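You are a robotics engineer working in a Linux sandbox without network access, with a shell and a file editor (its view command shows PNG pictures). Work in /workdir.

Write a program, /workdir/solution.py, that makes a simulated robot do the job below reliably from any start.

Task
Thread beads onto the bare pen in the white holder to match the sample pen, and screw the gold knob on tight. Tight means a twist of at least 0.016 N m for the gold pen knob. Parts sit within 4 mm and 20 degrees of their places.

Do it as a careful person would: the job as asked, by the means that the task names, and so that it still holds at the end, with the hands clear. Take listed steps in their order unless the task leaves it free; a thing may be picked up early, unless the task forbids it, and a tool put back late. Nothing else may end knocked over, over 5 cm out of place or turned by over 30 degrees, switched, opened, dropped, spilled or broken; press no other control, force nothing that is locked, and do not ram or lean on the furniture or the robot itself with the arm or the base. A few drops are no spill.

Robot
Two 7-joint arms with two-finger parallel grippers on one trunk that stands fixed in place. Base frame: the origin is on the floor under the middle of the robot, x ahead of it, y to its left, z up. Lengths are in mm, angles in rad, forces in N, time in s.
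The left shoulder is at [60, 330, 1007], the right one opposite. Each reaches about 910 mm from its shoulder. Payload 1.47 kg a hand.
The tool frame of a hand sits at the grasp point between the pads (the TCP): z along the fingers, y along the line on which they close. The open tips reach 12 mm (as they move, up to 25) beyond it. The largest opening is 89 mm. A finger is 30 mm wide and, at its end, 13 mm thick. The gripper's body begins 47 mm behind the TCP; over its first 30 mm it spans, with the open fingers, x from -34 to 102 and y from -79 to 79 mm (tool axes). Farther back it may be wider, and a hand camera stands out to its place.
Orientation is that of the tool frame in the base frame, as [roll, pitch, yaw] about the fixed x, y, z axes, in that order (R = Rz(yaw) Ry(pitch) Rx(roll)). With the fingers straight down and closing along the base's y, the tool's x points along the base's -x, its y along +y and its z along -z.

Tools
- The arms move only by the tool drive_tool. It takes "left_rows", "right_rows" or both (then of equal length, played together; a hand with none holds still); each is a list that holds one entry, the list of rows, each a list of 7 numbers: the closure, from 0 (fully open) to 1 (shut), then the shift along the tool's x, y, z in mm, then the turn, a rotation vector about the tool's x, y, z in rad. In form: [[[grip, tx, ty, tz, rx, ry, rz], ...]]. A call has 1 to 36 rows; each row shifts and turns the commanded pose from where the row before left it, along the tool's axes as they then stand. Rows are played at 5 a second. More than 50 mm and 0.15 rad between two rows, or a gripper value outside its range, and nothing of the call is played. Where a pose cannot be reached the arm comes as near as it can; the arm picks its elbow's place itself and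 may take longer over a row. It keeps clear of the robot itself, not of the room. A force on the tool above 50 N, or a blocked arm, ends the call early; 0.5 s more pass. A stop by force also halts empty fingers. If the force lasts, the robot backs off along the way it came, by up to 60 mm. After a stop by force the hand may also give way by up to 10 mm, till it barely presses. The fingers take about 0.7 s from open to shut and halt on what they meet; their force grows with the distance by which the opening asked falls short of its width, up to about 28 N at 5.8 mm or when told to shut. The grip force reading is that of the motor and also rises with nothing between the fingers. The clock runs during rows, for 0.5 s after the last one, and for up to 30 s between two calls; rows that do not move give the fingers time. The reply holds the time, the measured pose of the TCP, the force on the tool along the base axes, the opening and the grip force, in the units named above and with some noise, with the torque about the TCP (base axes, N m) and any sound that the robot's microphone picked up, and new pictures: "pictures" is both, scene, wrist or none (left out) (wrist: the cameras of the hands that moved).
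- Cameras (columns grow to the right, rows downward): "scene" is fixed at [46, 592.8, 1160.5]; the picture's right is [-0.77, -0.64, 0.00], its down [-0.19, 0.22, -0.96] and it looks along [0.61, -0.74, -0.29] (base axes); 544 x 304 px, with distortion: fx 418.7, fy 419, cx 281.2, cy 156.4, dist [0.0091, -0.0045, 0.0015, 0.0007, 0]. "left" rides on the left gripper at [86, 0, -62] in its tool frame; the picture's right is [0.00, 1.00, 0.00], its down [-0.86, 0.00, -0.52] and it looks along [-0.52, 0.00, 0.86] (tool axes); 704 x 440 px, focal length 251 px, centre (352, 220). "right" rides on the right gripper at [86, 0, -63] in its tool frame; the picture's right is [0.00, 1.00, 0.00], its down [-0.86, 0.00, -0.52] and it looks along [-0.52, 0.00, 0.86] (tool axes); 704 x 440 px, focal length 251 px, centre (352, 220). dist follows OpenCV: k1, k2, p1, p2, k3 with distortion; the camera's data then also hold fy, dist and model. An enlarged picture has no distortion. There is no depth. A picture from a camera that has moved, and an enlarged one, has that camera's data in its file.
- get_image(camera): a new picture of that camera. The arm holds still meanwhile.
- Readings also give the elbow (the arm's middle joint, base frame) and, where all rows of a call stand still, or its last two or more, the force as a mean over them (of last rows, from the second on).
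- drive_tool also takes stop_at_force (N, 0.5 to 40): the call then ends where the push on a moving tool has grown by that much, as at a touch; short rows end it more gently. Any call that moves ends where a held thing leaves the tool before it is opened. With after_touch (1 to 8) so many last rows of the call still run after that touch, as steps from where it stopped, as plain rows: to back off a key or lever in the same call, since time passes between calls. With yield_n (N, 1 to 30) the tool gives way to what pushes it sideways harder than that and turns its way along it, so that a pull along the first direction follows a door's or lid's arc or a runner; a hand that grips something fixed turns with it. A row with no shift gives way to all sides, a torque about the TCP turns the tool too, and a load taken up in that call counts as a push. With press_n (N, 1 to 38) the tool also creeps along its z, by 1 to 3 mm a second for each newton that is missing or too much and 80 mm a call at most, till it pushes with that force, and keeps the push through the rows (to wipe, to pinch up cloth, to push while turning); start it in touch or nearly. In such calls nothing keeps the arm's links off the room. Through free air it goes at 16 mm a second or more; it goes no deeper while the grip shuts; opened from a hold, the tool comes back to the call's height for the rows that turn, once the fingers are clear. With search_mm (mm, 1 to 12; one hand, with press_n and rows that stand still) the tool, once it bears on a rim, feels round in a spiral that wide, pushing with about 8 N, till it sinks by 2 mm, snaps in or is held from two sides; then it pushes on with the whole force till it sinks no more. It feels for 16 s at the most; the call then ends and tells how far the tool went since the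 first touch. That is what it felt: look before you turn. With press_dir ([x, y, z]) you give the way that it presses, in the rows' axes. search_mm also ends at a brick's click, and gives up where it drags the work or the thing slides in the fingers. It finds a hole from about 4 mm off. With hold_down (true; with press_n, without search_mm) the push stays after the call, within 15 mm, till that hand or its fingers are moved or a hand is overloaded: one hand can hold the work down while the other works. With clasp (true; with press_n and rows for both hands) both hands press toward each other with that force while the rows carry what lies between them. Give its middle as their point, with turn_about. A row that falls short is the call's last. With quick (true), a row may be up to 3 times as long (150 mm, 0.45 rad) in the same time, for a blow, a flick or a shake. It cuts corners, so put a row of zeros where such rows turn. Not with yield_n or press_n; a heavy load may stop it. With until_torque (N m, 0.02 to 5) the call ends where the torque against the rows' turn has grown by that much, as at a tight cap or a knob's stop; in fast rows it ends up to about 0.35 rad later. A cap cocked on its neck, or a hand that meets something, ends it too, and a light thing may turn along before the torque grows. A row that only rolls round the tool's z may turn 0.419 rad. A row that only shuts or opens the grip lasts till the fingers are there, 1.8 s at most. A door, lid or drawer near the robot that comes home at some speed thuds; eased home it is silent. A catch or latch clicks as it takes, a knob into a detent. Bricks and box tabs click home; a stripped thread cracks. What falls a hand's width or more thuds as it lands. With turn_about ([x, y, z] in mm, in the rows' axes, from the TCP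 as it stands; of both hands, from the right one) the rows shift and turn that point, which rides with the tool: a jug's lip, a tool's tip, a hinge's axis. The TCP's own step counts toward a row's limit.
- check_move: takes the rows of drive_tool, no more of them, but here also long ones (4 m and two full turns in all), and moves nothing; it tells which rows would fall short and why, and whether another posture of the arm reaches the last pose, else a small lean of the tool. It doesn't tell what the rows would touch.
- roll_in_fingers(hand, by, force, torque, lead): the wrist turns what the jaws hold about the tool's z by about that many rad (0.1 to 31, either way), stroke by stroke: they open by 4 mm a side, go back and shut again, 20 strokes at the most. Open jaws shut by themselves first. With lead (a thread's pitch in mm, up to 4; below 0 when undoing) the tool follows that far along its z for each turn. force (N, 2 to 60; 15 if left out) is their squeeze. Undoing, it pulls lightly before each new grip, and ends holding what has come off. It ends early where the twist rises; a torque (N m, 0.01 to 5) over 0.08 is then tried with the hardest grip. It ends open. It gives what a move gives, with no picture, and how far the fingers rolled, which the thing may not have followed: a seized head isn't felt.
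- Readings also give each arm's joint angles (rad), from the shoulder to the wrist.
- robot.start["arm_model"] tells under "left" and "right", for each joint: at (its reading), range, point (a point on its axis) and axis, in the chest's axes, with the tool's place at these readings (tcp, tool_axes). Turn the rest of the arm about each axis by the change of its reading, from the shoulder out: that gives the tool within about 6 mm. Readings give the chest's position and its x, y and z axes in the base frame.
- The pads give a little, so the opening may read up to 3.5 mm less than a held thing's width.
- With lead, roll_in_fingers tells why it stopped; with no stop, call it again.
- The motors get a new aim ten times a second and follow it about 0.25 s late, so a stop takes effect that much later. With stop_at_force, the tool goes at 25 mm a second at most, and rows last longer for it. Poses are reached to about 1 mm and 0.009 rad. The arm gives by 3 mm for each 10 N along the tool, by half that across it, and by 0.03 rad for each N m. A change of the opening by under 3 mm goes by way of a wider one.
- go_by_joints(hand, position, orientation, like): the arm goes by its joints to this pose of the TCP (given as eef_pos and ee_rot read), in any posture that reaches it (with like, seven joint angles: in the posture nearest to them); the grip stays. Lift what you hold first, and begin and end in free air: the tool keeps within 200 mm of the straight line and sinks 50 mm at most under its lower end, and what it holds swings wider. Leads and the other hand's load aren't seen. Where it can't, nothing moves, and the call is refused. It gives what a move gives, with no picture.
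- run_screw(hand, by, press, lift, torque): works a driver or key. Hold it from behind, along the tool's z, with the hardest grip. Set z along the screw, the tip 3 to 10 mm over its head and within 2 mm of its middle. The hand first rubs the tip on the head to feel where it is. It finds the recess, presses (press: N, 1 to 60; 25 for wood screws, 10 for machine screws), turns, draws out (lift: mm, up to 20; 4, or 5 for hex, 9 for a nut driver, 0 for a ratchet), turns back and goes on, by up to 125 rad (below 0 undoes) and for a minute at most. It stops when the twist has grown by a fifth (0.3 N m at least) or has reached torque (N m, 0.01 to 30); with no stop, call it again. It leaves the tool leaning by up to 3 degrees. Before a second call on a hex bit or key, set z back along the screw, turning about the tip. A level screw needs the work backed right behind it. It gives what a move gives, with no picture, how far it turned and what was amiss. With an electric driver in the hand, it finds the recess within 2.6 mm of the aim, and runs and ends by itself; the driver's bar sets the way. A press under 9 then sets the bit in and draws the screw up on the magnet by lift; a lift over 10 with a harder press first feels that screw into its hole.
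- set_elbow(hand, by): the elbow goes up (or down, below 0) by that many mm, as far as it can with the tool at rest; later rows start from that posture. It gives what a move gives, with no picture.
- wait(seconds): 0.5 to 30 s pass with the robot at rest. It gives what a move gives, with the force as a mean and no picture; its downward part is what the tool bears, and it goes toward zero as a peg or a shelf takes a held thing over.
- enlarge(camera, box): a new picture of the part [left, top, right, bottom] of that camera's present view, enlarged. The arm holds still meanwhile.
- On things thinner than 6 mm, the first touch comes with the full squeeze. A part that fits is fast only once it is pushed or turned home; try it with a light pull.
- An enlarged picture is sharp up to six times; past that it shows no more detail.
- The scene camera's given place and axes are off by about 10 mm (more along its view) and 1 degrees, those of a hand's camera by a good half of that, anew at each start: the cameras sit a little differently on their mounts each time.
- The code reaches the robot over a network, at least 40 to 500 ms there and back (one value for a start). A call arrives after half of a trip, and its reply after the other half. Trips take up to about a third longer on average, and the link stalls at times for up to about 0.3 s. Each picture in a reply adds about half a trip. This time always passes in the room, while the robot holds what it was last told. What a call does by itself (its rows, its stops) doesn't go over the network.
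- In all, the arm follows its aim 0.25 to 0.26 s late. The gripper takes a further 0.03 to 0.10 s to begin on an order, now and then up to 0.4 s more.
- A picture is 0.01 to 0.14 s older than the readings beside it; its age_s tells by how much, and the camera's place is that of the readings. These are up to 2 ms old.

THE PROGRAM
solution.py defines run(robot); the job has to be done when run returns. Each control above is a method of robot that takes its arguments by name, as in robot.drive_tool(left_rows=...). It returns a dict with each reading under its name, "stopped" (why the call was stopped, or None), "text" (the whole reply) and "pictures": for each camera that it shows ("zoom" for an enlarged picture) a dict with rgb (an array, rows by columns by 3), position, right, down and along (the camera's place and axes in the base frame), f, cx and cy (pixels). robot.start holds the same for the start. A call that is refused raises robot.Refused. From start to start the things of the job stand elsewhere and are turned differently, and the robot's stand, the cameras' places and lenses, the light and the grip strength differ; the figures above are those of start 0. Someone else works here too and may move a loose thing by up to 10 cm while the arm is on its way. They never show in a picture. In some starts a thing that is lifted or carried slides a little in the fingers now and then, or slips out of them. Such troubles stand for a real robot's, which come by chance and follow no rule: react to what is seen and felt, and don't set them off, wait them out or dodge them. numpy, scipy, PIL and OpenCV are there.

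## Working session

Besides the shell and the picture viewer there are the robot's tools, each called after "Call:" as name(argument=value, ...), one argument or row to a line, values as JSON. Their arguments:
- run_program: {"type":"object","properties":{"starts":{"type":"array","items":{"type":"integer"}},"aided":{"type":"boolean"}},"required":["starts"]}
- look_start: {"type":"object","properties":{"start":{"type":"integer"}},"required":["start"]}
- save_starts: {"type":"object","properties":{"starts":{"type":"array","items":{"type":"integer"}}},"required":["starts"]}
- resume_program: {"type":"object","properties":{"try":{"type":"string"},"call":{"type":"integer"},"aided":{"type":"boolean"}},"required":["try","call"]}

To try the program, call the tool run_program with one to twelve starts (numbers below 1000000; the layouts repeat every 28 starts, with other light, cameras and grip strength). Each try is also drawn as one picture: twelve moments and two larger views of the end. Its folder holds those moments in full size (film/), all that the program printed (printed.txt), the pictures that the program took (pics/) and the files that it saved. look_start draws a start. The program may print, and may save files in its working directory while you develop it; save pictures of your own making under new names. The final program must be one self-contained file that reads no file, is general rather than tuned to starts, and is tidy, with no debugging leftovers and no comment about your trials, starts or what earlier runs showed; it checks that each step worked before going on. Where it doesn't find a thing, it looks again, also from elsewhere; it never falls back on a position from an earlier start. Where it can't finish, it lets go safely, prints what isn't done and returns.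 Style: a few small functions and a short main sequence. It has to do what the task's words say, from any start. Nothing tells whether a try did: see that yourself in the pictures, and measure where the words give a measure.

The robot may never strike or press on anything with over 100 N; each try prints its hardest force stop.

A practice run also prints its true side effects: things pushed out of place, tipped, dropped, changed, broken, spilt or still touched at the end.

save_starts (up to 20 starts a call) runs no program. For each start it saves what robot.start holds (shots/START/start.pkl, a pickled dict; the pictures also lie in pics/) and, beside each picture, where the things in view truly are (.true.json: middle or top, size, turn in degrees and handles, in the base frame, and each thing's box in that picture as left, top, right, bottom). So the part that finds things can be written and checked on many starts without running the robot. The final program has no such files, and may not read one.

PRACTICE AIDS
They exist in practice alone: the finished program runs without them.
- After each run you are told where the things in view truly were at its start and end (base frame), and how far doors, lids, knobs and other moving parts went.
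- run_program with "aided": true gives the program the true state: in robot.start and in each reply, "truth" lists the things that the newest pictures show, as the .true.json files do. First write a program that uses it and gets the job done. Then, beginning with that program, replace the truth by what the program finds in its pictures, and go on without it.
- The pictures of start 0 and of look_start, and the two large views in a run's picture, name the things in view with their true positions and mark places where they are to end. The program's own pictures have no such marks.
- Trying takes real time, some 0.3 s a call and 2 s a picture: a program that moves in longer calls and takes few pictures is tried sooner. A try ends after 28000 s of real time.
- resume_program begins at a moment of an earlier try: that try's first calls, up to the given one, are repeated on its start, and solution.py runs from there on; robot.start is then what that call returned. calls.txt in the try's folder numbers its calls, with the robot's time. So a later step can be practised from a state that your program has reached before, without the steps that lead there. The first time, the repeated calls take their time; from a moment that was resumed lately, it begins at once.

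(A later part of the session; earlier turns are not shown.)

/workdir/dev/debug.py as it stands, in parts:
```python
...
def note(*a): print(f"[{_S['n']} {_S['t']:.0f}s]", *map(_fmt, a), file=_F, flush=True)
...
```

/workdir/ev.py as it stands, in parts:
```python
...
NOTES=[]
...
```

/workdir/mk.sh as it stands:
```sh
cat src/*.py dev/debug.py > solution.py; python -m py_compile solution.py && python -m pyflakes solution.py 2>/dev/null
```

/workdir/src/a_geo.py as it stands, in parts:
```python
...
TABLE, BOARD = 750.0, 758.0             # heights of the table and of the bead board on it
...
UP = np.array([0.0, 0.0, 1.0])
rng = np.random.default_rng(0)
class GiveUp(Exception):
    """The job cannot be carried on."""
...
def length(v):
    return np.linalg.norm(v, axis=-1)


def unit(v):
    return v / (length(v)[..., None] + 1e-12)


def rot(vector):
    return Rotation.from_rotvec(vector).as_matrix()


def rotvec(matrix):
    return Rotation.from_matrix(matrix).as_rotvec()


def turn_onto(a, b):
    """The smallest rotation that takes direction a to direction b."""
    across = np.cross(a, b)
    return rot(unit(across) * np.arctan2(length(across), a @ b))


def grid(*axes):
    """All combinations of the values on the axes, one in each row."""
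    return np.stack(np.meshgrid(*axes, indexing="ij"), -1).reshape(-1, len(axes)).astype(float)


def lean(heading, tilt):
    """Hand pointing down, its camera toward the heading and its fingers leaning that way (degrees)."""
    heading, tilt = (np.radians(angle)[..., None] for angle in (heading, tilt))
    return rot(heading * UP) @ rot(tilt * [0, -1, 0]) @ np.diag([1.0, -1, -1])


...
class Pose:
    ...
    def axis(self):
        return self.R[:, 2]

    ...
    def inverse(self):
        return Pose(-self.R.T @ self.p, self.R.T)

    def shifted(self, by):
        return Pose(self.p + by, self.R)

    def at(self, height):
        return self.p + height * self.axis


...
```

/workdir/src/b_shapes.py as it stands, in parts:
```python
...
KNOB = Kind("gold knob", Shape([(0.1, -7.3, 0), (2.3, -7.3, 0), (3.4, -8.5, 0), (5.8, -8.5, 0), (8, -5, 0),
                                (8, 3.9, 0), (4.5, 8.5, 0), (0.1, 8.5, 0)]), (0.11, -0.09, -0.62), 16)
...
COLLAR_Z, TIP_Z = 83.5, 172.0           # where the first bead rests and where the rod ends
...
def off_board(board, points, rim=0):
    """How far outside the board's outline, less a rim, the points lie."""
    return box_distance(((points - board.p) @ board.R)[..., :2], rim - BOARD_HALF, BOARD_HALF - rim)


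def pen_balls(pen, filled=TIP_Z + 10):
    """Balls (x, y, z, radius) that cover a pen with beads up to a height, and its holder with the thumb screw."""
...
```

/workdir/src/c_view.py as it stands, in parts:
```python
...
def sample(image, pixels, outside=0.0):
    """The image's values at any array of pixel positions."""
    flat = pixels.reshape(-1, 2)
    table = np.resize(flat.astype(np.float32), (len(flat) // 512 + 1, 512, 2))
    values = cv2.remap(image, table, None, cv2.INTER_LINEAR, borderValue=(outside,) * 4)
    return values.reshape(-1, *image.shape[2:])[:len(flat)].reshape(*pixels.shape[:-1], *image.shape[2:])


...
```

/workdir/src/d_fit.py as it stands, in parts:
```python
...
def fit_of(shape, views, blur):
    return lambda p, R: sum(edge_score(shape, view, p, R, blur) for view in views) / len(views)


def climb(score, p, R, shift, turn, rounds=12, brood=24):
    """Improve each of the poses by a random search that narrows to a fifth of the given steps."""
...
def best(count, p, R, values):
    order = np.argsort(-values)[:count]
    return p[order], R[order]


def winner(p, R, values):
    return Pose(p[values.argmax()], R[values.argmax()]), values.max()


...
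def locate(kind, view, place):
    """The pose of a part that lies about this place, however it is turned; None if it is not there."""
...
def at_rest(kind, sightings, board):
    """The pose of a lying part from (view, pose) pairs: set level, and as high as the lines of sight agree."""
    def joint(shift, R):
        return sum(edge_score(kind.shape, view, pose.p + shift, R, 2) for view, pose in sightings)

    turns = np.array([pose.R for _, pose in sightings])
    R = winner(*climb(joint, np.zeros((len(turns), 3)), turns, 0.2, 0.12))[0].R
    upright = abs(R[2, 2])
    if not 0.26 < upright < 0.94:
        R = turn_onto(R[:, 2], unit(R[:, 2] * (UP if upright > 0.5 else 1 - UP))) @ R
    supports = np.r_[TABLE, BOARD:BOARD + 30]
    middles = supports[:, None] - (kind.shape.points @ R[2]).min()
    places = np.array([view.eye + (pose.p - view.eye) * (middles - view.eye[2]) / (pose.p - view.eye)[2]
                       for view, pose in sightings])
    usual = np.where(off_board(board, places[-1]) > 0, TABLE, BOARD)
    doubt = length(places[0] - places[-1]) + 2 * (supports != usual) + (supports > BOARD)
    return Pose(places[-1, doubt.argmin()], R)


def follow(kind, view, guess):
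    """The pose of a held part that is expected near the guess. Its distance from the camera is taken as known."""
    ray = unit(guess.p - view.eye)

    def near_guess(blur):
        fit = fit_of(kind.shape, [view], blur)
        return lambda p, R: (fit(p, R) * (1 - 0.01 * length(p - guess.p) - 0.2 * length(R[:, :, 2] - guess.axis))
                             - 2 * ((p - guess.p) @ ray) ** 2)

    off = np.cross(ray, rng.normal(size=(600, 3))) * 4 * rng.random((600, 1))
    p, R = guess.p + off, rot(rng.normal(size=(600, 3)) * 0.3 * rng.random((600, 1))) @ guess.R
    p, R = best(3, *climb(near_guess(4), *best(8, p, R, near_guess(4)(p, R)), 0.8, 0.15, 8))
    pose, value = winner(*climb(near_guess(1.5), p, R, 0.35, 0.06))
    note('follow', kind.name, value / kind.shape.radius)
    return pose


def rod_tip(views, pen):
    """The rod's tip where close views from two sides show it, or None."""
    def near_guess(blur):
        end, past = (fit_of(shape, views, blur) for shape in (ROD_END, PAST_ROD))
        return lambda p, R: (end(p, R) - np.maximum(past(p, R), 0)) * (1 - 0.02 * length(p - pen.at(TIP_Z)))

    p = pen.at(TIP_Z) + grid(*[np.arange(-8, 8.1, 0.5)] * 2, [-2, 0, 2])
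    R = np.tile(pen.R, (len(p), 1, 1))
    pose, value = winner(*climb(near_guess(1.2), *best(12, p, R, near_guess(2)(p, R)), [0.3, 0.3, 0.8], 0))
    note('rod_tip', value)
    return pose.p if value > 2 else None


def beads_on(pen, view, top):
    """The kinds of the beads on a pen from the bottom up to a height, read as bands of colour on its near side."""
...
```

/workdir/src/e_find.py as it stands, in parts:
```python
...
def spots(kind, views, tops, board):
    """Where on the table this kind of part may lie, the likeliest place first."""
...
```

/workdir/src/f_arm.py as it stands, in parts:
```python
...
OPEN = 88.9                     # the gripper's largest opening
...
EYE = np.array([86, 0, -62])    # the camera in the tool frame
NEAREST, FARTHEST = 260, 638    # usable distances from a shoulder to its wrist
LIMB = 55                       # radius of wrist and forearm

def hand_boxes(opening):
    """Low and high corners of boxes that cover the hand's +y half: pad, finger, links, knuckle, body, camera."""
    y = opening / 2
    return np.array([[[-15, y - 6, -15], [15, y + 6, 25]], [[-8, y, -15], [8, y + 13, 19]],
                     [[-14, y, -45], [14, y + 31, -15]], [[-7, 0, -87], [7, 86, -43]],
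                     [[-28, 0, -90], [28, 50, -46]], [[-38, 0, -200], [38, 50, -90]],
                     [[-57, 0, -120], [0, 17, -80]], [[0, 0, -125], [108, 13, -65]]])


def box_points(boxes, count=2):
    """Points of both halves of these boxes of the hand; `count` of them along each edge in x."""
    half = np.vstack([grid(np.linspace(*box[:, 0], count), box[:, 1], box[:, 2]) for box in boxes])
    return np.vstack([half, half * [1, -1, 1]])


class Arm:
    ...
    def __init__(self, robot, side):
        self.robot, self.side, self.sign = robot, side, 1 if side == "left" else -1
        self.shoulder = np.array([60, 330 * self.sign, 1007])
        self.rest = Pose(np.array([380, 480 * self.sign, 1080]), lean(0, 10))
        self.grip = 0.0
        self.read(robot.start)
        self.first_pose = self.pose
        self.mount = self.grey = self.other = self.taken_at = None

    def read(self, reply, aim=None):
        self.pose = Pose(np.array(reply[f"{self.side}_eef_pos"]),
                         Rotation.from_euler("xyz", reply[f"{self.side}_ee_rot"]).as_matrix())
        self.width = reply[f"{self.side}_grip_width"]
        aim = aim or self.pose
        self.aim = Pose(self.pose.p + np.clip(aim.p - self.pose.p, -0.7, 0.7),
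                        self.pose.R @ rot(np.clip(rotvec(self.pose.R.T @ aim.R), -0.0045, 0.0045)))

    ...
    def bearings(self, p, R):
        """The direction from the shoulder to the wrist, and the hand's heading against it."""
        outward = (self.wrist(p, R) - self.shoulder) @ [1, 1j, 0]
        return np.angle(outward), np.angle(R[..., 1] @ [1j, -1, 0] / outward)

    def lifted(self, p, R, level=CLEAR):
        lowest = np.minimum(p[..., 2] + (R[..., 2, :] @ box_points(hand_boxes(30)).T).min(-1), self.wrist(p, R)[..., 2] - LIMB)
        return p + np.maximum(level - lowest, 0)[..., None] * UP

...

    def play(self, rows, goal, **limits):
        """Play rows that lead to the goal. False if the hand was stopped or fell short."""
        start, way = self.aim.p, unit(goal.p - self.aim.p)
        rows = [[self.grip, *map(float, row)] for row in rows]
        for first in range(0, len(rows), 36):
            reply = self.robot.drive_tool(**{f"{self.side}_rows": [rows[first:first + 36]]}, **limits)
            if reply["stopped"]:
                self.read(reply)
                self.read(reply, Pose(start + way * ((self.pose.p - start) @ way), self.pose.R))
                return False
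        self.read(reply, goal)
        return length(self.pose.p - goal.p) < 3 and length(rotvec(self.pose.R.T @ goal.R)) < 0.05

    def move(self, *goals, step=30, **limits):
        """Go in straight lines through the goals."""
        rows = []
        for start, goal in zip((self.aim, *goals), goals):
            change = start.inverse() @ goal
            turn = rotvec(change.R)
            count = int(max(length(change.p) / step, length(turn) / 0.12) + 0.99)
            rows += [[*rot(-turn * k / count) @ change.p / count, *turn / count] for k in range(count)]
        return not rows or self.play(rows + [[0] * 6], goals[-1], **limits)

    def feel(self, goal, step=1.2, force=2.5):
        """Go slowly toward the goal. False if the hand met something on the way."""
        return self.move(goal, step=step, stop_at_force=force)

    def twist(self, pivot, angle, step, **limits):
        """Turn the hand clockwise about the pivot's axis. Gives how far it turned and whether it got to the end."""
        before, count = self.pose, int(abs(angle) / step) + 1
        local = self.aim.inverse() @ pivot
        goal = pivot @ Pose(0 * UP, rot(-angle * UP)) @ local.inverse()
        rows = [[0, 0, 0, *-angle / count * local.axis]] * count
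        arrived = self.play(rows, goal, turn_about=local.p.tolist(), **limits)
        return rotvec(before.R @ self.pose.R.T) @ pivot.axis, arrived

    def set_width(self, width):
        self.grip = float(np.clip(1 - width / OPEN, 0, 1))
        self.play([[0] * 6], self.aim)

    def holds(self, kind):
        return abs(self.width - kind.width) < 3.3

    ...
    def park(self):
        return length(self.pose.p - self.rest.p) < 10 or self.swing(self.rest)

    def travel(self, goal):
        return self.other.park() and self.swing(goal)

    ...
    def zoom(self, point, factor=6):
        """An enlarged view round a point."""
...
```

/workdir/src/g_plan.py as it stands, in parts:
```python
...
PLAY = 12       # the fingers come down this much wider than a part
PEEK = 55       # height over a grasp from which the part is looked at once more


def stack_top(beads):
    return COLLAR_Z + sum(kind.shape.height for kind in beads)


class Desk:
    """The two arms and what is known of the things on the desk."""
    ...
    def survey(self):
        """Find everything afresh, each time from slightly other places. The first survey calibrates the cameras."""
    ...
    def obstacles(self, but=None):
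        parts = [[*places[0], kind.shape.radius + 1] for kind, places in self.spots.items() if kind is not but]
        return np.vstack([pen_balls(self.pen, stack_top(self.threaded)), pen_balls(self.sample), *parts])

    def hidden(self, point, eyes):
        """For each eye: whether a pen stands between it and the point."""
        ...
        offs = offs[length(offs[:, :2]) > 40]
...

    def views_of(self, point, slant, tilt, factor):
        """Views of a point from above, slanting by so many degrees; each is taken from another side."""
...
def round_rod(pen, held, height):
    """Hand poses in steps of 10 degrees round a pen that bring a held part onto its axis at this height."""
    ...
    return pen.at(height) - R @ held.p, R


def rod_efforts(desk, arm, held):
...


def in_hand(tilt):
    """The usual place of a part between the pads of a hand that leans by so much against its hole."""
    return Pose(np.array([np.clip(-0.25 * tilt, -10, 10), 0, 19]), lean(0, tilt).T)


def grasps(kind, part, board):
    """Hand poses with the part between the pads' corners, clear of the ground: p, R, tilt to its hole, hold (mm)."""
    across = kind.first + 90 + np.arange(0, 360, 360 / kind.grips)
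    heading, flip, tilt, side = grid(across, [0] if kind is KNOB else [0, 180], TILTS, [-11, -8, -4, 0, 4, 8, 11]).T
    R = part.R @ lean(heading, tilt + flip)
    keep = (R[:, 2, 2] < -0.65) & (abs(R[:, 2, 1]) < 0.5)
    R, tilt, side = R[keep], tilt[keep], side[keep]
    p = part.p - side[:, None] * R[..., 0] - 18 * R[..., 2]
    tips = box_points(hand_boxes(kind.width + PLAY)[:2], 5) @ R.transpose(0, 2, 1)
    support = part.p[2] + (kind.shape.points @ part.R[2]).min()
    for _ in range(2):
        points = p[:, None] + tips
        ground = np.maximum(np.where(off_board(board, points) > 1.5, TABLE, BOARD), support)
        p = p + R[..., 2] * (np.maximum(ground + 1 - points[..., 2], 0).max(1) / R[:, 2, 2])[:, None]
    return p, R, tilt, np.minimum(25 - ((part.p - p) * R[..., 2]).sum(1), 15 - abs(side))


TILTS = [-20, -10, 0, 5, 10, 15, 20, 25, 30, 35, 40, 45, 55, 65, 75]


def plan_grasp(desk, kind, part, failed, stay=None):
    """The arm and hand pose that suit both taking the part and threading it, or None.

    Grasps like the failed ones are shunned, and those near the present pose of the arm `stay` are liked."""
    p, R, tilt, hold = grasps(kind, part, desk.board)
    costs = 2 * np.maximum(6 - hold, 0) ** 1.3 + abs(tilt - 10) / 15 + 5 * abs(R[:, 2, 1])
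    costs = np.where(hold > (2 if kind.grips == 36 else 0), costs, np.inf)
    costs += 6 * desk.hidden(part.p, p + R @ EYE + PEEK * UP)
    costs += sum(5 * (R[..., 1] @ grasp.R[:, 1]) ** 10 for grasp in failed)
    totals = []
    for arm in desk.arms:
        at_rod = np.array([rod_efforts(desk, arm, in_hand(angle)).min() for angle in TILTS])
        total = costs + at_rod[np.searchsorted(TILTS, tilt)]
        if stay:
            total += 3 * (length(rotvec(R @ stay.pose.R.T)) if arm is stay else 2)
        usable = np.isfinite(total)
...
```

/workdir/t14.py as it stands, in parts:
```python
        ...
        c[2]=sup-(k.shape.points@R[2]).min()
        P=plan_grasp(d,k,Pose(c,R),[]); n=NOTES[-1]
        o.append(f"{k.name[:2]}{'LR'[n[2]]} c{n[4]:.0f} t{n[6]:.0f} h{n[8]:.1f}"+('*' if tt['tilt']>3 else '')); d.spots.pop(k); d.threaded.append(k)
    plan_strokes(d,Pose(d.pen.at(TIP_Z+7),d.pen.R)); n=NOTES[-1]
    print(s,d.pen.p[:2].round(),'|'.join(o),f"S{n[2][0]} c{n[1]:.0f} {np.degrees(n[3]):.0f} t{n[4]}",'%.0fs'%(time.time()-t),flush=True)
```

View /workdir/pics/m1.png

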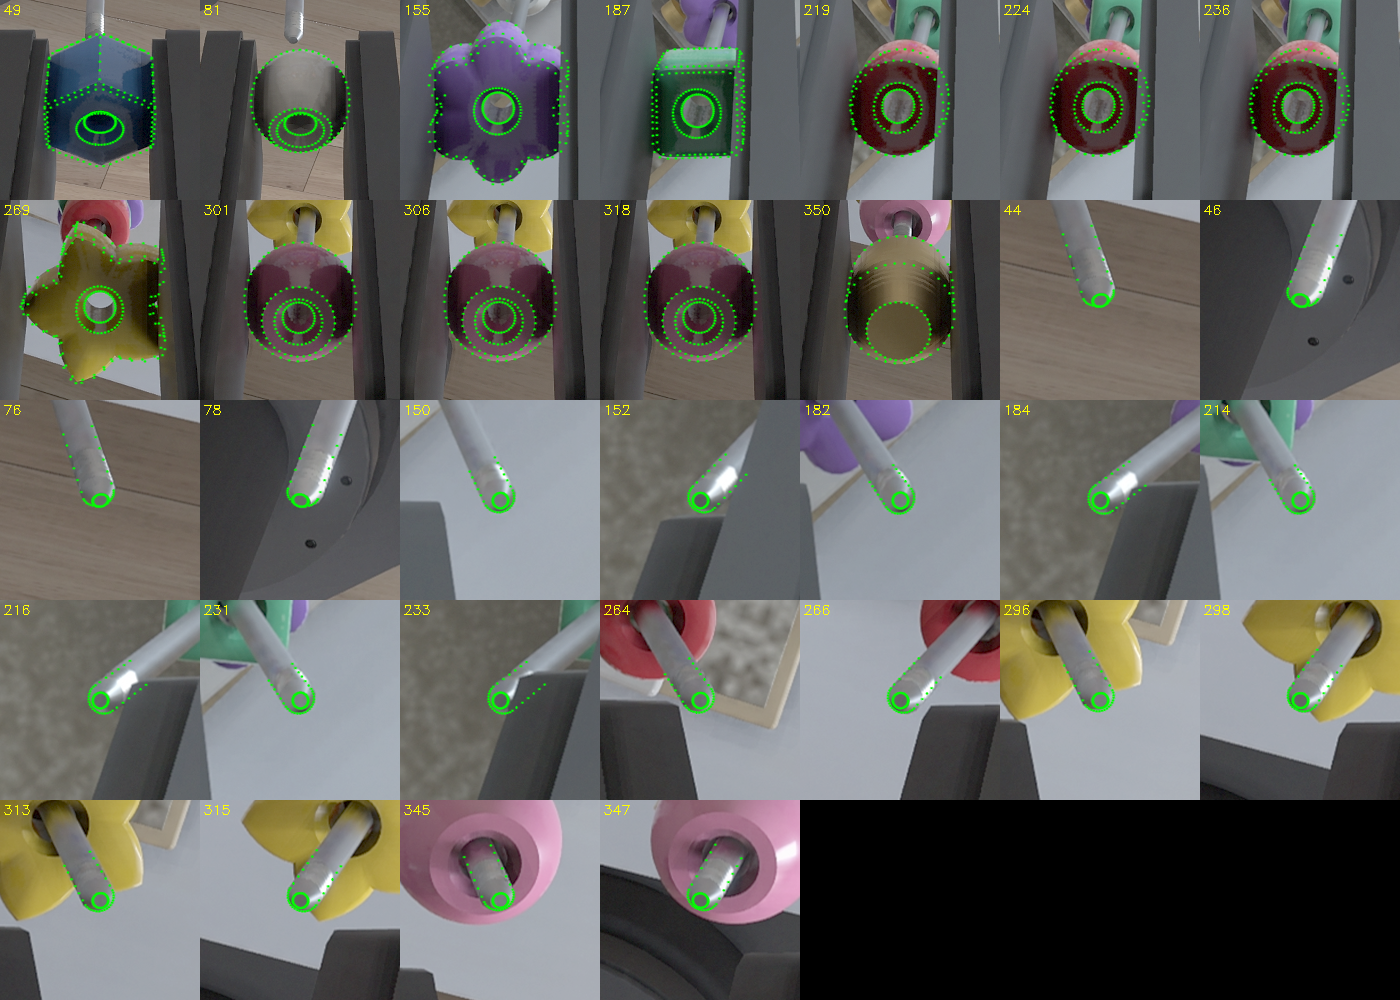

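```bash
cd /workdir && python - <<'EOF'
s=open('src/d_fit.py').read()
a=s.index('def follow'); b=s.index('def rod_tip')
s=s[:a]+'''def follow(kind, view, guess):
    """The pose of a held part that is expected near the guess; its axis is changed only on clear evidence."""
    ray = unit(guess.p - view.eye)

    def near_guess(blur):
        fit = fit_of(kind.shape, [view], blur)
        return lambda p, R: fit(p, R) * (1 - 0.01 * length(p - guess.p)) - 2 * ((p - guess.p) @ ray) ** 2

    def search(turn):
        spread = rng.normal(size=(2, 500, 3)) * rng.random((2, 500, 1))
        p, R = guess.p + 4 * np.cross(ray, spread[0]), rot(0.4 * turn * spread[1]) @ guess.R
        p, R = best(3, *climb(near_guess(4), *best(8, p, R, near_guess(4)(p, R)), 0.8, 0.15 * turn, 8))
        return winner(*climb(near_guess(1.5), p, R, 0.35, 0.06 * turn))

    (level, value), (tilted, more) = search(UP), search(np.ones(3))
    note('follow', kind.name, value / kind.shape.radius, more / value, np.degrees(length(tilted.axis - level.axis)))
    return tilted if more > 1.15 * value and length(tilted.axis - level.axis) > 0.17 else level


'''+s[b:]
s=s.replace("usual = np.where(off_board(board, places[-1]) > 0, TABLE, BOARD)","usual = TABLE if off_board(board, places[-1, 1], -3 if upright > 0.94 else 4) > 0 else BOARD")
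open('src/d_fit.py','w').write(s)

s=open('src/f_arm.py').read()
a=s.index('    def play'); b=s.index('    def holds')
s=s[:a]+'''    def play(self, rows, goal, **limits):
        """Play rows that lead to the goal. False if the hand was stopped or fell short."""
        start, way = self.aim.p, unit(goal.p - self.aim.p)
        rows = [[float(np.clip(1 - self.opening / OPEN, 0, 1)), *map(float, row)] for row in rows]
        for first in range(0, len(rows), 36):
            reply = self.robot.drive_tool(**{f"{self.side}_rows": [rows[first:first + 36]]}, **limits)
            self.read(reply, goal)
            if reply["stopped"]:
                self.read(reply, Pose(start + way * ((self.pose.p - start) @ way), self.pose.R))
                return False
        return length(self.pose.p - goal.p) < 3 and angle_between(self.pose.R, goal.R) < 0.05

    def move(self, *goals, step=35, **limits):
        """Go in straight lines through the goals."""
        rows = []
        for start, goal in zip((self.aim, *goals), goals):
            change = start.inverse() @ goal
            turn = rotvec(change.R)
            count = int(max(length(change.p) / step, length(turn) / (0.44 if "quick" in limits else 0.14)) + 0.99)
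            rows += [[*rot(-turn * k / count) @ change.p / count, *turn / count] for k in range(count)]
        return not rows or self.play(rows, goals[-1], **limits)

    def feel(self, start, way, distances, force=2.5):
        """Go slowly to these distances from a pose along a way. False if the hand met something."""
        return self.move(*[start.shifted(distance * way) for distance in distances], step=4.5, stop_at_force=force)

    def land(self, pose):
        """Come down to a pose from above, the last stretch by feel. False if something is in the way."""
        self.move(pose.shifted(PEEK * UP), pose.shifted(22 * UP))
        if not self.feel(pose, UP, (8, 5, 3, 2, 1, 0)):
            if self.pose.p[2] > pose.p[2] + 2.5:
                return False
            self.move(self.aim.shifted(0.7 * UP))
        return True

    def set_width(self, width):
        self.opening = width
        self.play([[0] * 6], self.aim)

'''+s[b:]
s=s.replace("        self.grip = 0.0\n","        self.opening = OPEN     # what the fingers are told with the next rows\n")
s=s.replace("LIMB = 55 ","PEEK = 55                       # height over a grasp from which the part is looked at once more\nLIMB = 55 ")
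open('src/f_arm.py','w').write(s)

s=open('src/a_geo.py').read()
s=s.replace("def turn_onto","def angle_between(a, b):\n    return length(rotvec(a @ b.T))\n\n\ndef turn_onto")
open('src/a_geo.py','w').write(s)

s=open('src/g_plan.py').read()
s=s.replace("PEEK = 55       # height over a grasp from which the part is looked at once more\n","""TILTS = [-20, -10, 0, 5, 10, 15, 20, 25, 30, 35, 40, 45, 55, 65, 75]    # of a hand against a part's hole (degrees)
DETOUR = 16     # the effort at which it pays to set a part aside and take it anew
""")
a=s.index("def in_hand"); s=s[:a]+'''def in_hand(tilt):
    """A part's pose in a hand that leans by so much against its hole, with the TCP on the hole's axis."""
    R = lean(0, tilt).T
    return Pose(-R[:, 2] * 11 / max(abs(R[0, 2]), 11 / 19), R)


def underside(kind, part):
    return part.p[2] + (kind.shape.points @ part.R[2]).min()


def grasps(kind, part, board):
    """Hand poses on a part with the pads just clear of the ground: p, R, tilt, how far the part is within the pads."""
    across = kind.first + 90 + np.arange(0, 360, 360 / kind.grips)
    heading, flip, tilt, side = grid(across, [0] if kind is KNOB else [0, 180], TILTS, [-11, -8, -4, 0, 4, 8, 11]).T
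    R = part.R @ lean(heading, tilt + flip)
    keep = (R[:, 2, 2] < -0.65) & (abs(R[:, 2, 1]) < 0.5)
    R, tilt, side = R[keep], tilt[keep], side[keep]
    p = part.p - side[:, None] * R[..., 0] - 18 * R[..., 2]
    tips = box_points(hand_boxes(kind.width + PLAY)[:2], 9) @ R.transpose(0, 2, 1)
    for _ in range(2):
        points = p[:, None] + tips
        ground = np.maximum(np.where(off_board(board, points) > 1.5, TABLE, BOARD), underside(kind, part))
        p = p + R[..., 2] * (np.maximum(ground + 0.8 - points[..., 2], 0).max(1) / R[:, 2, 2])[:, None]
    return p, R, tilt, np.minimum(25 - ((part.p - p) * R[..., 2]).sum(1), 15 - abs(side))


def cheapest(arms, costs, p, R):
    """The arm and the pose with the least cost, or None. There is a row of costs for each arm."""
    which, i = np.unravel_index(np.argmin(costs), np.shape(costs))
    note('   cheapest', np.min(costs), which)
    return (arms[which], Pose(p[i], R[i])) if np.isfinite(np.min(costs)) else None


def plan_grasp(desk, kind, part, failed, stay=None):
    """The arm and hand pose that suit both taking the part and threading it, or None.

    Grasps like the failed ones are shunned, and those near the present pose of the arm `stay` are liked."""
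    p, R, tilt, hold = grasps(kind, part, desk.board)
    costs = 2 * np.maximum(6 - hold, 0) ** 1.3 + abs(tilt - 10) / 15 + 5 * abs(R[:, 2, 1])
    costs = np.where(hold > (2.5 if kind.grips == 36 else 0.5), costs, np.inf)
    costs += 6 * desk.hidden(part.p, p + R @ EYE + PEEK * UP)
    costs += sum(4 * (R[..., 1] @ grasp.R[:, 1]) ** 10 for grasp in failed)
    totals = []
    for arm in desk.arms:
        at_rod = np.array([min(rod_efforts(desk, arm, in_hand(angle)).min(), DETOUR) for angle in TILTS])
        total = costs + at_rod[np.searchsorted(TILTS, tilt)]
        if stay:
            total += 4 * (angle_between(R, stay.pose.R) if arm is stay else 2)
        usable = np.isfinite(total)
        total[usable] += arm.effort(p[usable], R[usable], desk.obstacles(but=kind), kind.width + PLAY)
        totals.append(total)
    if len(p): which, i = np.unravel_index(np.argmin(totals), np.shape(totals)); note('plan', kind.name, which, 'cost', np.min(totals), 'tilt', tilt[i], 'hold', hold[i], 'held', R[i].T @ (part.p - p[i]), 'roll', desk.arms[which].bearings(p[i], R[i])[1])
    return cheapest(desk.arms, totals, p, R) if len(p) else None


def crowding(desk, kind, places):
    """How poor these places are for a part: near other things or the board's edge, or far from the arm at the pen."""
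    balls = desk.obstacles(but=kind)
    gaps = length(places[:, None, :2] - balls[:, :2]) - balls[:, 3]
    shoulder = min((arm.shoulder for arm in desk.arms), key=lambda point: length(point - desk.pen.p))
    return (15 * np.exp(-gaps / np.where(balls[:, 2] > BOARD + 15, 50, 20)).max(1)
            + off_board(desk.board, places, 30) / 5 + length(places - shoulder) / 40)


def plan_set_down(desk, arm, kind, held):
    """The hand pose that sets a held part down on a free spot of the board, lying as it did."""
    part = arm.taken_at @ held
    x, y, turn = grid(range(-70, 71, 20), range(-140, 141, 20), np.radians(range(-90, 91, 30))).T
    places = desk.board.p + np.c_[x, y, 0 * x + part.p[2] - underside(kind, part)] @ desk.board.R.T
    R = rot(turn[:, None] * UP) @ arm.taken_at.R
    p = places - R @ held.p
    costs = arm.effort(p, R, desk.obstacles(but=kind), kind.width + PLAY) + crowding(desk, kind, places)
    return cheapest([arm], [costs], p, R)


def plan_drag(desk, kind, part):
    """The arm and hand pose with the fingertips just beyond a part, from where they can draw it into the open."""
    heading, tilt = grid(range(0, 360, 10), [0, 10, 20, 30]).T
    R, ahead = lean(heading, tilt), lean(heading, 0)[..., 0]
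    corner = part.p * (1 - UP) + (underside(kind, part) + 1.5) * UP + (kind.shape.radius + 4 + tilt[:, None] / 4) * ahead
    p = corner - R @ [-15, 0, 25]
    blocked = np.any([off_board(desk.board, corner + k * ahead, -16) == 0 for k in (15, -DRAG)], 0) & (corner[:, 2] < BOARD)
    costs = [sum(arm.effort(p - k * ahead, R, desk.obstacles(but=kind), 4) for k in (0, DRAG / 2, DRAG)) / 3
             + crowding(desk, kind, corner - DRAG * ahead) + 20 * blocked for arm in desk.arms]
    return cheapest(desk.arms, costs, p, R)


def plan_strokes(desk, knob):
    """The arm, its first pose on the knob and the angle (rad) through which it can turn the knob at a time."""
    options = []
    for arm, tilt in product(desk.arms, range(0, 61, 5)):
        p, R = round_rod(knob, in_hand(tilt), 0)
        effort = arm.effort(p, R, pen_balls(desk.sample), KNOB.width + PLAY)
        for first, steps in product(range(36), range(2, 25)):
            cost = effort[first - np.arange(steps + 1)].max() + 150 / steps + tilt / 6
            options.append((cost, arm, Pose(p[first], R[first]), np.radians(10 * steps)))
    cost, *plan = min(options, key=lambda option: option[0])
    note('strokes', cost, plan[0].side, plan[2], np.degrees(np.arccos(min(1, -plan[1].axis @ knob.axis))))
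    if not np.isfinite(cost):
        raise GiveUp("no hand can turn the knob")
    return plan

'''
s=s.replace("DETOUR = 16 ","DRAG = 65       # how far a part that no hand can grip is drawn\nDETOUR = 16 ")
open('src/g_plan.py','w').write(s)
EOF
cat > src/h_task.py <<'EOF'

# ---------------------------------------------------------------- the job

GAP = 8                             # between a held part and the rod's tip before threading
NUDGES = [0, -1.2, 1.2, -2.4, 2.4]  # where the hole is tried, along the camera's heading
PITCH, THREAD = 0.7, 4.2            # pitch and length of the knob's thread


def read_sample(desk):
    """The beads of the sample pen from the bottom up; they have to fill the rod."""
    for _ in range(2):
        for view in islice(desk.views_of(desk.sample.at(110), 45, 50, 2.5), 4):
            order = beads_on(desk.sample, view, TIP_Z - 12)
            if len(set(order)) == len(order) and 3 < TIP_Z - stack_top(order) < 12:
                return order
        desk.survey()
    raise GiveUp("the sample pen could not be read")


def find(desk, kind):
    """A close view of a loose part and its pose in that view."""
    for count in (1, 3, 5, 8):
        if count > 1:
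            desk.survey()
        for place in desk.spots[kind][:count]:
            for view in islice(desk.views_of(place, 25, 35, 6), 1):
                if pose := locate(kind, view, place):
                    desk.spots[kind] = pose.p[None]
                    return view, pose
    raise GiveUp(f"the {kind.name} was not found")


def approach(desk, kind, failed):
    """Bring a hand over a part and look again. Gives the arm, the grasp and the part's pose, or None."""
    sighting = find(desk, kind)
    part = at_rest(kind, [sighting], desk.board)
    plan = plan_grasp(desk, kind, part, failed)
    for _ in range(3):
        if not plan:
            return drag(desk, kind, part)
        arm, grasp = plan
        failed.append(grasp)
        arm.opening = kind.width + 30
        if not arm.travel(grasp.shifted(PEEK * UP)):
            return None
        view = arm.zoom(part.p)
        if not (pose := locate(kind, view, part.p)):
            return None
        part = at_rest(kind, [sighting, (view, pose)], desk.board)
        plan = plan_grasp(desk, kind, part, failed[:-1], stay=arm)
        if plan and plan[0] is arm and angle_between(plan[1].R, grasp.R) < 0.3:
            return *plan, part
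    return None


def drag(desk, kind, part):
    """Draw a part that no hand can grip out of its corner with the fingertips."""
    if not (plan := plan_drag(desk, kind, part)):
        raise GiveUp(f"no hand can reach the {kind.name}")
    arm, start = plan
    back = np.cross(start.R[:, 1], -UP)
    arm.opening = 4
    if arm.travel(start.shifted(PEEK * UP)) and arm.land(start):
        arm.feel(arm.aim, back, range(3, DRAG, 3), force=4)
        corner = (arm.pose @ Pose(np.array([-15, 0, 25]))).p
        desk.spots[kind] = np.array([[*(corner + (kind.shape.radius + 4) * back)[:2], part.p[2]]])
        arm.move(arm.aim.shifted(-8 * back + 4 * UP))


def grip(arm, grasp, kind, part):
    """Come down on a part and grip it. Gives its pose in the hand, or None."""
    arm.opening = kind.width + PLAY
    if not arm.land(grasp):
        return None
    arm.set_width(kind.width - 5)
    if not arm.holds(kind):
        arm.set_width(kind.width + PLAY)
        return None
    arm.taken_at = arm.aim
    held = arm.pose.inverse() @ part
    upside_down = kind is not KNOB and held.axis[2] > 0
    return Pose(held.p * [1, 0, 1], held.R @ rot([np.pi * upside_down, 0, 0]))


def set_down(arm, pose):
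    """Set what the hand holds down with the hand at this pose."""
    if arm.taken_at and arm.width > arm.opening + 1.5 and arm.travel(pose.shifted(PEEK * UP)):
        arm.land(pose)
        arm.set_width(arm.width + PLAY)
    arm.taken_at = None


def pick(desk, kind):
    """Take a part in a way that lets it be threaded. Gives the arm and the part's pose in its hand."""
    failed = []
    for _ in range(8):
        if not (over := approach(desk, kind, failed)):
            continue
        arm, grasp, part = over
        if not (held := grip(arm, grasp, kind, part)):
            continue
        if np.isfinite(rod_efforts(desk, arm, held).min()):
            return arm, held
        _, spot = plan_set_down(desk, arm, kind, held) or (arm, grasp)
        set_down(arm, spot)
        desk.spots[kind], failed = (spot @ held).p[None], []
    raise GiveUp(f"the {kind.name} could not be picked up")


def find_tip(desk, arm, kind, held):
    """Carry a part over the bare pen and set the pen's place by its tip. Gives a hand pose there; None if it fell."""
    for attempt in range(4):
        p, R = round_rod(desk.pen, held, TIP_Z + 25)
        i = np.argmin(rod_efforts(desk, arm, held) + attempt * rng.random(len(p)))
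        over, aside = Pose(arm.lifted(p[i], R[i]), R[i]), R[i, :, 1]
        views = []
        for go, side in ((arm.travel, -40), (arm.move, 40)):
            if not (go(over.shifted(side * aside - 12 * np.cross(aside, UP))) and arm.holds(kind)):
                break
            views.append(arm.zoom(desk.pen.at(TIP_Z)))
        if not arm.holds(kind):
            return None
        if len(views) == 2 and (tip := rod_tip(views, desk.pen)) is not None:
            desk.pen = desk.pen.shifted(tip - desk.pen.at(TIP_Z))
            return over
        if attempt % 2 == 0:
            desk.survey()
    raise GiveUp("the tip of the bare pen was not found")


def on_axis(hand, pen, held, height):
    """The pose nearest to that of the hand which has the held part upright on the pen's axis."""
    R = turn_onto(hand.R @ held.axis, pen.axis) @ hand.R
    return Pose(pen.at(height) - R @ held.p, R)


def line_ups(desk, kind):
    """Fetch a part and line it up over the rod, again and again until the caller is content.

    Yields the arm and the hand pose at which the part's lower end is level with the tip."""
    level = TIP_Z + kind.shape.height / 2
    for _ in range(5):
        arm, held = pick(desk, kind)
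        for nudge in NUDGES:
            if not (over := find_tip(desk, arm, kind, held)):
                break
            arm.move(over, on_axis(over, desk.pen, held, level + GAP))
            if not arm.holds(kind):
                break
            guess = arm.pose @ held
            seen = arm.pose.inverse() @ follow(kind, arm.zoom(guess.p, 5), guess)
            note('held', held.p, held.axis, 'seen', seen.p, seen.axis)
            start = on_axis(arm.aim, desk.pen, seen, level)
            start = start.shifted(nudge * np.cross(start.R[:, 1], desk.pen.axis))
            arm.move(start.shifted(4 * desk.pen.axis))
            if not arm.holds(kind):
                break
            yield arm, start
            if not arm.taken_at:
                break
            arm.move(start.shifted(GAP * desk.pen.axis), step=8)
        set_down(arm, arm.taken_at)
    raise GiveUp(f"the {kind.name} could not be put on the rod")


def release(arm, kind, pen):
    """Let go of a part on the rod and draw the hand up along the pen."""
    arm.set_width(kind.width + PLAY)
    arm.taken_at = None
    arm.move(arm.aim.shifted(45 * pen.axis), step=23)


def carries(desk, beads):
    """Whether the bare pen shows just these beads."""
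    views = islice(desk.views_of(desk.pen.at(110), 45, 50, 2.5), 3)
    return any(beads_on(desk.pen, view, stack_top(beads) - 2) == beads for view in views)


def thread_bead(desk, kind):
    depth = min(kind.shape.height + 15, TIP_Z - stack_top(desk.threaded) - 4)
    for arm, start in line_ups(desk, kind):
        arm.feel(start, -desk.pen.axis, np.r_[-2:5:1.2, np.linspace(7, depth, 6)], force=3.5)
        note('depth', (start.p - arm.pose.p) @ desk.pen.axis, depth)
        if (start.p - arm.pose.p) @ desk.pen.axis > 7 or not arm.holds(kind):
            release(arm, kind, desk.pen)
            if carries(desk, desk.threaded + [kind]):
                break
    desk.threaded.append(kind)
    del desk.spots[kind]


def screwed(knob, hand, angle, step, press=0.0):
    """The poses of a hand that turns clockwise about the knob's axis, down its thread and a little deeper."""
    local = knob.inverse() @ hand
    return [knob @ Pose(-(press + PITCH * turn / (2 * np.pi)) * UP, rot(-turn * UP)) @ local
            for turn in np.linspace(0, angle, int(abs(angle) / step) + 2)]


def start_knob(desk):
    """Set the knob on the rod and turn it till a light pull no longer lifts it. Gives its pose."""
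    for arm, start in line_ups(desk, KNOB):
        knob = Pose(desk.pen.at(TIP_Z + KNOB.shape.height / 2 - 1.5), desk.pen.R)
        if arm.feel(start, -knob.axis, np.r_[-3:6:0.7]):
            continue
        note('knob depth', (start.p - arm.pose.p) @ knob.axis)
        arm.move(*screwed(knob, arm.aim, 0.2, 0.05))
        seated = arm.aim
        if not arm.feel(seated, knob.axis, np.r_[0.6:5:0.6], force=3) and arm.holds(KNOB):
            arm.move(seated.shifted(0.7 * knob.axis))
            release(arm, KNOB, desk.pen)
            return knob


def tighten_knob(desk, knob):
    """Turn the knob stroke by stroke, pressing the holder down, until the twist rises and then rises further."""
    arm, first, sweep = plan_strokes(desk, knob)
    step = 0.3 / (1 + 2.5 * length(first.axis + knob.axis))
    loose = 2 * np.pi * THREAD / PITCH - 1.8
    arm.opening = KNOB.width + PLAY
    if not (arm.travel(first.shifted(22 * knob.axis)) and arm.feel(first, knob.axis, (4, 2, 0))):
        raise GiveUp("the knob could not be reached")
    turned = 0.0
    while turned < 1.6 * loose:
        arm.set_width(KNOB.width - 5)
        if not arm.holds(KNOB):
            raise GiveUp("the knob is not on the rod")
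        hand = first.shifted(-min(PITCH * turned / (2 * np.pi), THREAD) * knob.axis)
        if turned < loose - 0.2:
            free = arm.move(*screwed(knob, hand, min(sweep, loose - turned), step, 1.2), quick=True, until_torque=0.06)
        else:
            free = arm.move(*screwed(knob, hand, sweep - 0.35, 0.06, 1.2), until_torque=0.025)
        tight = not free and not arm.move(*screwed(knob, arm.aim, 0.35, 0.025), until_torque=0.04)
        angle = (rotvec(hand.R @ arm.pose.R.T) @ knob.axis + 0.5) % (2 * np.pi) - 0.5
        turned += angle
        note('stroke', turned, angle, free, tight)
        if tight:
            return release(arm, KNOB, desk.pen)
        arm.set_width(KNOB.width + PLAY)
        arm.move(*screwed(knob, hand, angle, 1.4 * step)[::-1], quick=True)
    raise GiveUp("the knob did not come tight")


def run(robot):
    desk = Desk(robot)
    left_to_do = "threading the beads and screwing the knob on"
    try:
        desk.survey()
        for kind in read_sample(desk):
            thread_bead(desk, kind)
        left_to_do = "screwing the knob on"
        tighten_knob(desk, start_knob(desk))
    except (GiveUp, robot.Refused) as reason:
        print(f"Not done: {left_to_do} ({reason}).")
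    for arm in desk.arms:
        set_down(arm, arm.taken_at)
        if arm.opening < KNOB.width:
            arm.set_width(KNOB.width + PLAY)
        arm.park()
EOF
sed -i "s/o.append(f\"{k.name\[:2\]}{'LR'\[n\[2\]\]}/o.append(f\"{k.name[:2]}{'LR'[n[2]]}/; s/P=plan_grasp(d,k,Pose(c,R),\[\]); n=NOTES\[-1\]/P=plan_grasp(d,k,Pose(c,R),[]); n=NOTES[-2]\n        if P is None:\n            D=plan_drag(d,k,Pose(c,R)); o.append(f'DRAG {NOTES[-1][1]:.0f} {D and (D[0].side,D[1].axis)}')\n        elif not np.isfinite(rod_efforts(d,P[0],in_hand(n[6])).min()):\n            P[0].taken_at=P[1]; h=P[1].inverse()@Pose(c,R); D=plan_set_down(d,P[0],k,h); o.append(f'RELAY {NOTES[-1][1]:.0f} {(D[1]@h).p}')/" t14.py; sed -i 's/t{n\[4\]}"/t{n[4]:.0f}"/' t14.py
(python t14.py 0 > o0.txt 2>&1 & python t14.py 1 > o1.txt 2>&1; wait); sort -n o0.txt o1.txt | grep -E "DRAG|RELAY|inf|c[23][0-9] t|rror|File" | cut -c1-260;  sort -n o0.txt o1.txt | sed 's/ \[.* S/ S/' | tr '\n' ';'
```

```text
4 [669.   4.] blL c6 t15 h3.8|whR c6 t20 h4.0|puL c10 t15 h2.8|grL c6 t10 h4.6|DRAG inf None|reL cinf t-20 h-3.4|yeL c10 t15 h2.8|piL c5 t15 h4.5|goL c2 t20 h5.3 Sl c19 120 t25 2s
21 [813.  21.] blL c13 t45 h2.6|whL c10 t45 h3.4*|puL c19 t45 h1.2|grL c8 t45 h4.0|reL c8 t45 h4.0|RELAY 19 [640.   75.  762.5]|yeL c23 t0 h3.7|piL c8 t45 h4.0|goL c8 t45 h4.0 Sl c31 80 t60 2s
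22 [771. -37.] blR c11 t35 h2.9|whR c8 t35 h3.5|RELAY 23 [640.   45.  762.5]|puL c23 t0 h3.7|grR c7 t40 h4.0|reR c7 t35 h4.0|yeR c15 t30 h2.0|piR c7 t45 h4.0|goR c5 t30 h4.8 Sr c27 90 t50 2s
0 Sr c16 230 t0 2s;1 Sr c9 240 t0 2s;2 Sr c11 240 t0 3s;3 Sr c9 240 t0 3s;4 Sl c19 120 t25 2s;5 Sl c26 100 t55 2s;6 Sl c20 110 t25 2s;7 Sr c12 240 t0 2s;8 Sr c9 240 t0 2s;9 no truth;10 Sl c29 90 t60 2s;11 Sr c9 240 t0 3s;12 Sr c9 230 t0 2s;13 Sr c9 240 t0 3s;14 Sl c10 230 t0 3s;15 Sr c9 240 t0 2s;16 Sl c18 130 t20 3s;17 Sr c23 110 t40 2s;18 Sr c13 240 t0 3s;19 Sl c29 90 t60 2s;20 Sr c21 110 t30 2s;21 Sl c31 80 t60 2s;22 Sr c27 90 t50 2s;23 Sr c12 240 t0 3s;24 Sr c19 120 t25 2s;25 Sr c9 240 t0 3s;26 Sr c9 230 t0 3s;27 Sr c9 230 t0 3s;
```

```bash
cd /workdir && python - <<'EOF'
s=open('src/f_arm.py').read()
s=s.replace('''    y = opening / 2
    return np.array([[[-15, y - 6, -15], [15, y + 6, 25]], [[-8, y, -15], [8, y + 13, 19]],
                     [[-14, y, -45], [14, y + 31, -15]],''','''    y, tip = opening / 2, 25 - max(opening - 20, 0) ** 2 / 365
    return np.array([[[-15, y - 2, tip - 40], [15, y + 6, tip]], [[-8, y, tip - 40], [8, y + 13, tip - 6]],
                     [[-14, y, -45], [14, y + 31, tip - 40]],''')
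open('src/f_arm.py','w').write(s)

s=open('src/g_plan.py').read()
a=s.index('def plan_drag'); b=s.index('def plan_strokes')
s=s[:a]+'''def plan_drag(desk, kind, part):
    """The arm and the pose of its open hand with one finger beside a part, to draw it sideways into the open."""
    heading, tilt, side = grid(range(0, 360, 5), range(0, 36, 5), [-1, 1]).T
    R = lean(heading, tilt)
    way, ground = side[:, None] * R[..., 1], underside(kind, part)
    corner = np.r_[part.p[:2], ground + 1] - 4 * np.cross(R[..., 1], UP) + (OPEN / 2 - kind.shape.radius - 3) * way
    p = corner - R @ [-15, 0, 12]
    tips = p[:, None] + box_points(hand_boxes(OPEN)[:1]) @ R.transpose(0, 2, 1)
    blocked = (off_board(desk.board, np.hstack([tips, tips + DRAG * way[:, None]])).min(1) < 2) & (ground < BOARD - 1)
    costs = [sum(arm.effort(p + k * way, R, desk.obstacles(but=kind), OPEN) for k in (0, DRAG / 2, DRAG)) / 2
             + crowding(desk, kind, part.p + DRAG * way) + np.where(blocked, np.inf, 0) for arm in desk.arms]
    return cheapest(desk.arms, costs, p, R)


'''+s[b:]
s=s.replace("DRAG = 65 ","DRAG = 55 ").replace("ground + 0.8 - points","ground + 1 - points")
open('src/g_plan.py','w').write(s)

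s=open('src/h_task.py').read()
a=s.index('def drag'); b=s.index('def grip')
s=s[:a]+'''def drag(desk, kind, part):
    """Draw a part that no hand can grip out of its corner with one finger."""
    if not (plan := plan_drag(desk, kind, part)):
        raise GiveUp(f"no hand can reach the {kind.name}")
    arm, start = plan
    way = start.R[:, 1] * np.sign((start.p - part.p) @ start.R[:, 1])
    arm.opening = OPEN
    if arm.travel(start.shifted(PEEK * UP)) and arm.land(start):
        arm.feel(arm.aim, way, range(3, DRAG, 3), force=4)
        desk.spots[kind] = (part.p + max((arm.pose.p - start.p) @ way - 3, 0) * way)[None]
        arm.move(arm.aim.shifted(3 * UP - 4 * way))


'''+s[b:]
open('src/h_task.py','w').write(s)
s=open('t14.py').read()
s=s.replace("o.append(f'DRAG {NOTES[-1][1]:.0f} {D and (D[0].side,D[1].axis)}')","o.append(f'DRAG {NOTES[-1][1]:.0f} {D and (D[0].side,D[1].axis)}'); w=D[1].R[:,1]*np.sign((D[1].p-c)@D[1].R[:,1]); plan_grasp(d,k,Pose(c+50*w,R),[]); n=NOTES[-2]")
open('t14.py','w').write(s)
EOF
(python t14.py 0 > o0.txt 2>&1 & python t14.py 1 > o1.txt 2>&1; wait); sort -n o0.txt o1.txt | grep -E "DRAG|RELAY|inf|c[23][0-9] t|rror|File" | cut -c1-280; sh mk.sh; wc -l src/*.py | tail -1
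```

```text
4 [669.   4.] blL c7 t15 h3.8|whR c6 t20 h4.0|puL c10 t15 h2.9|grL c6 t20 h4.0|DRAG 34 ('left', array([ 0.38, -0.18, -0.91]))|reL c7 t35 h4.0|yeL c9 t15 h3.0|piL c5 t15 h4.5|goL c2 t20 h5.3 Sl c19 120 t25 2s
21 [813.  21.] blL c13 t45 h2.5|whL c11 t45 h3.2*|puL c18 t45 h1.3|grL c9 t45 h3.8|reL c9 t45 h3.9|RELAY 19 [640.   75.  762.5]|yeL c22 t0 h3.9|piL c8 t45 h4.0|goL c8 t45 h4.0 Sl c31 80 t60 2s
22 [771. -37.] blR c11 t35 h2.9|whR c9 t35 h3.4|puL c21 t40 h0.6|grR c7 t40 h3.9|reR c7 t35 h4.0|yeR c14 t30 h2.2|piR c7 t45 h4.0|goR c5 t30 h4.8 Sr c27 90 t50 2s
 1114 total
```

```bash
cd /workdir && sh mk.sh && wc -l solution.py src/*.py dev/debug.py && cat src/h_task.py && cat dev/debug.py
```

```text
(no output)
```

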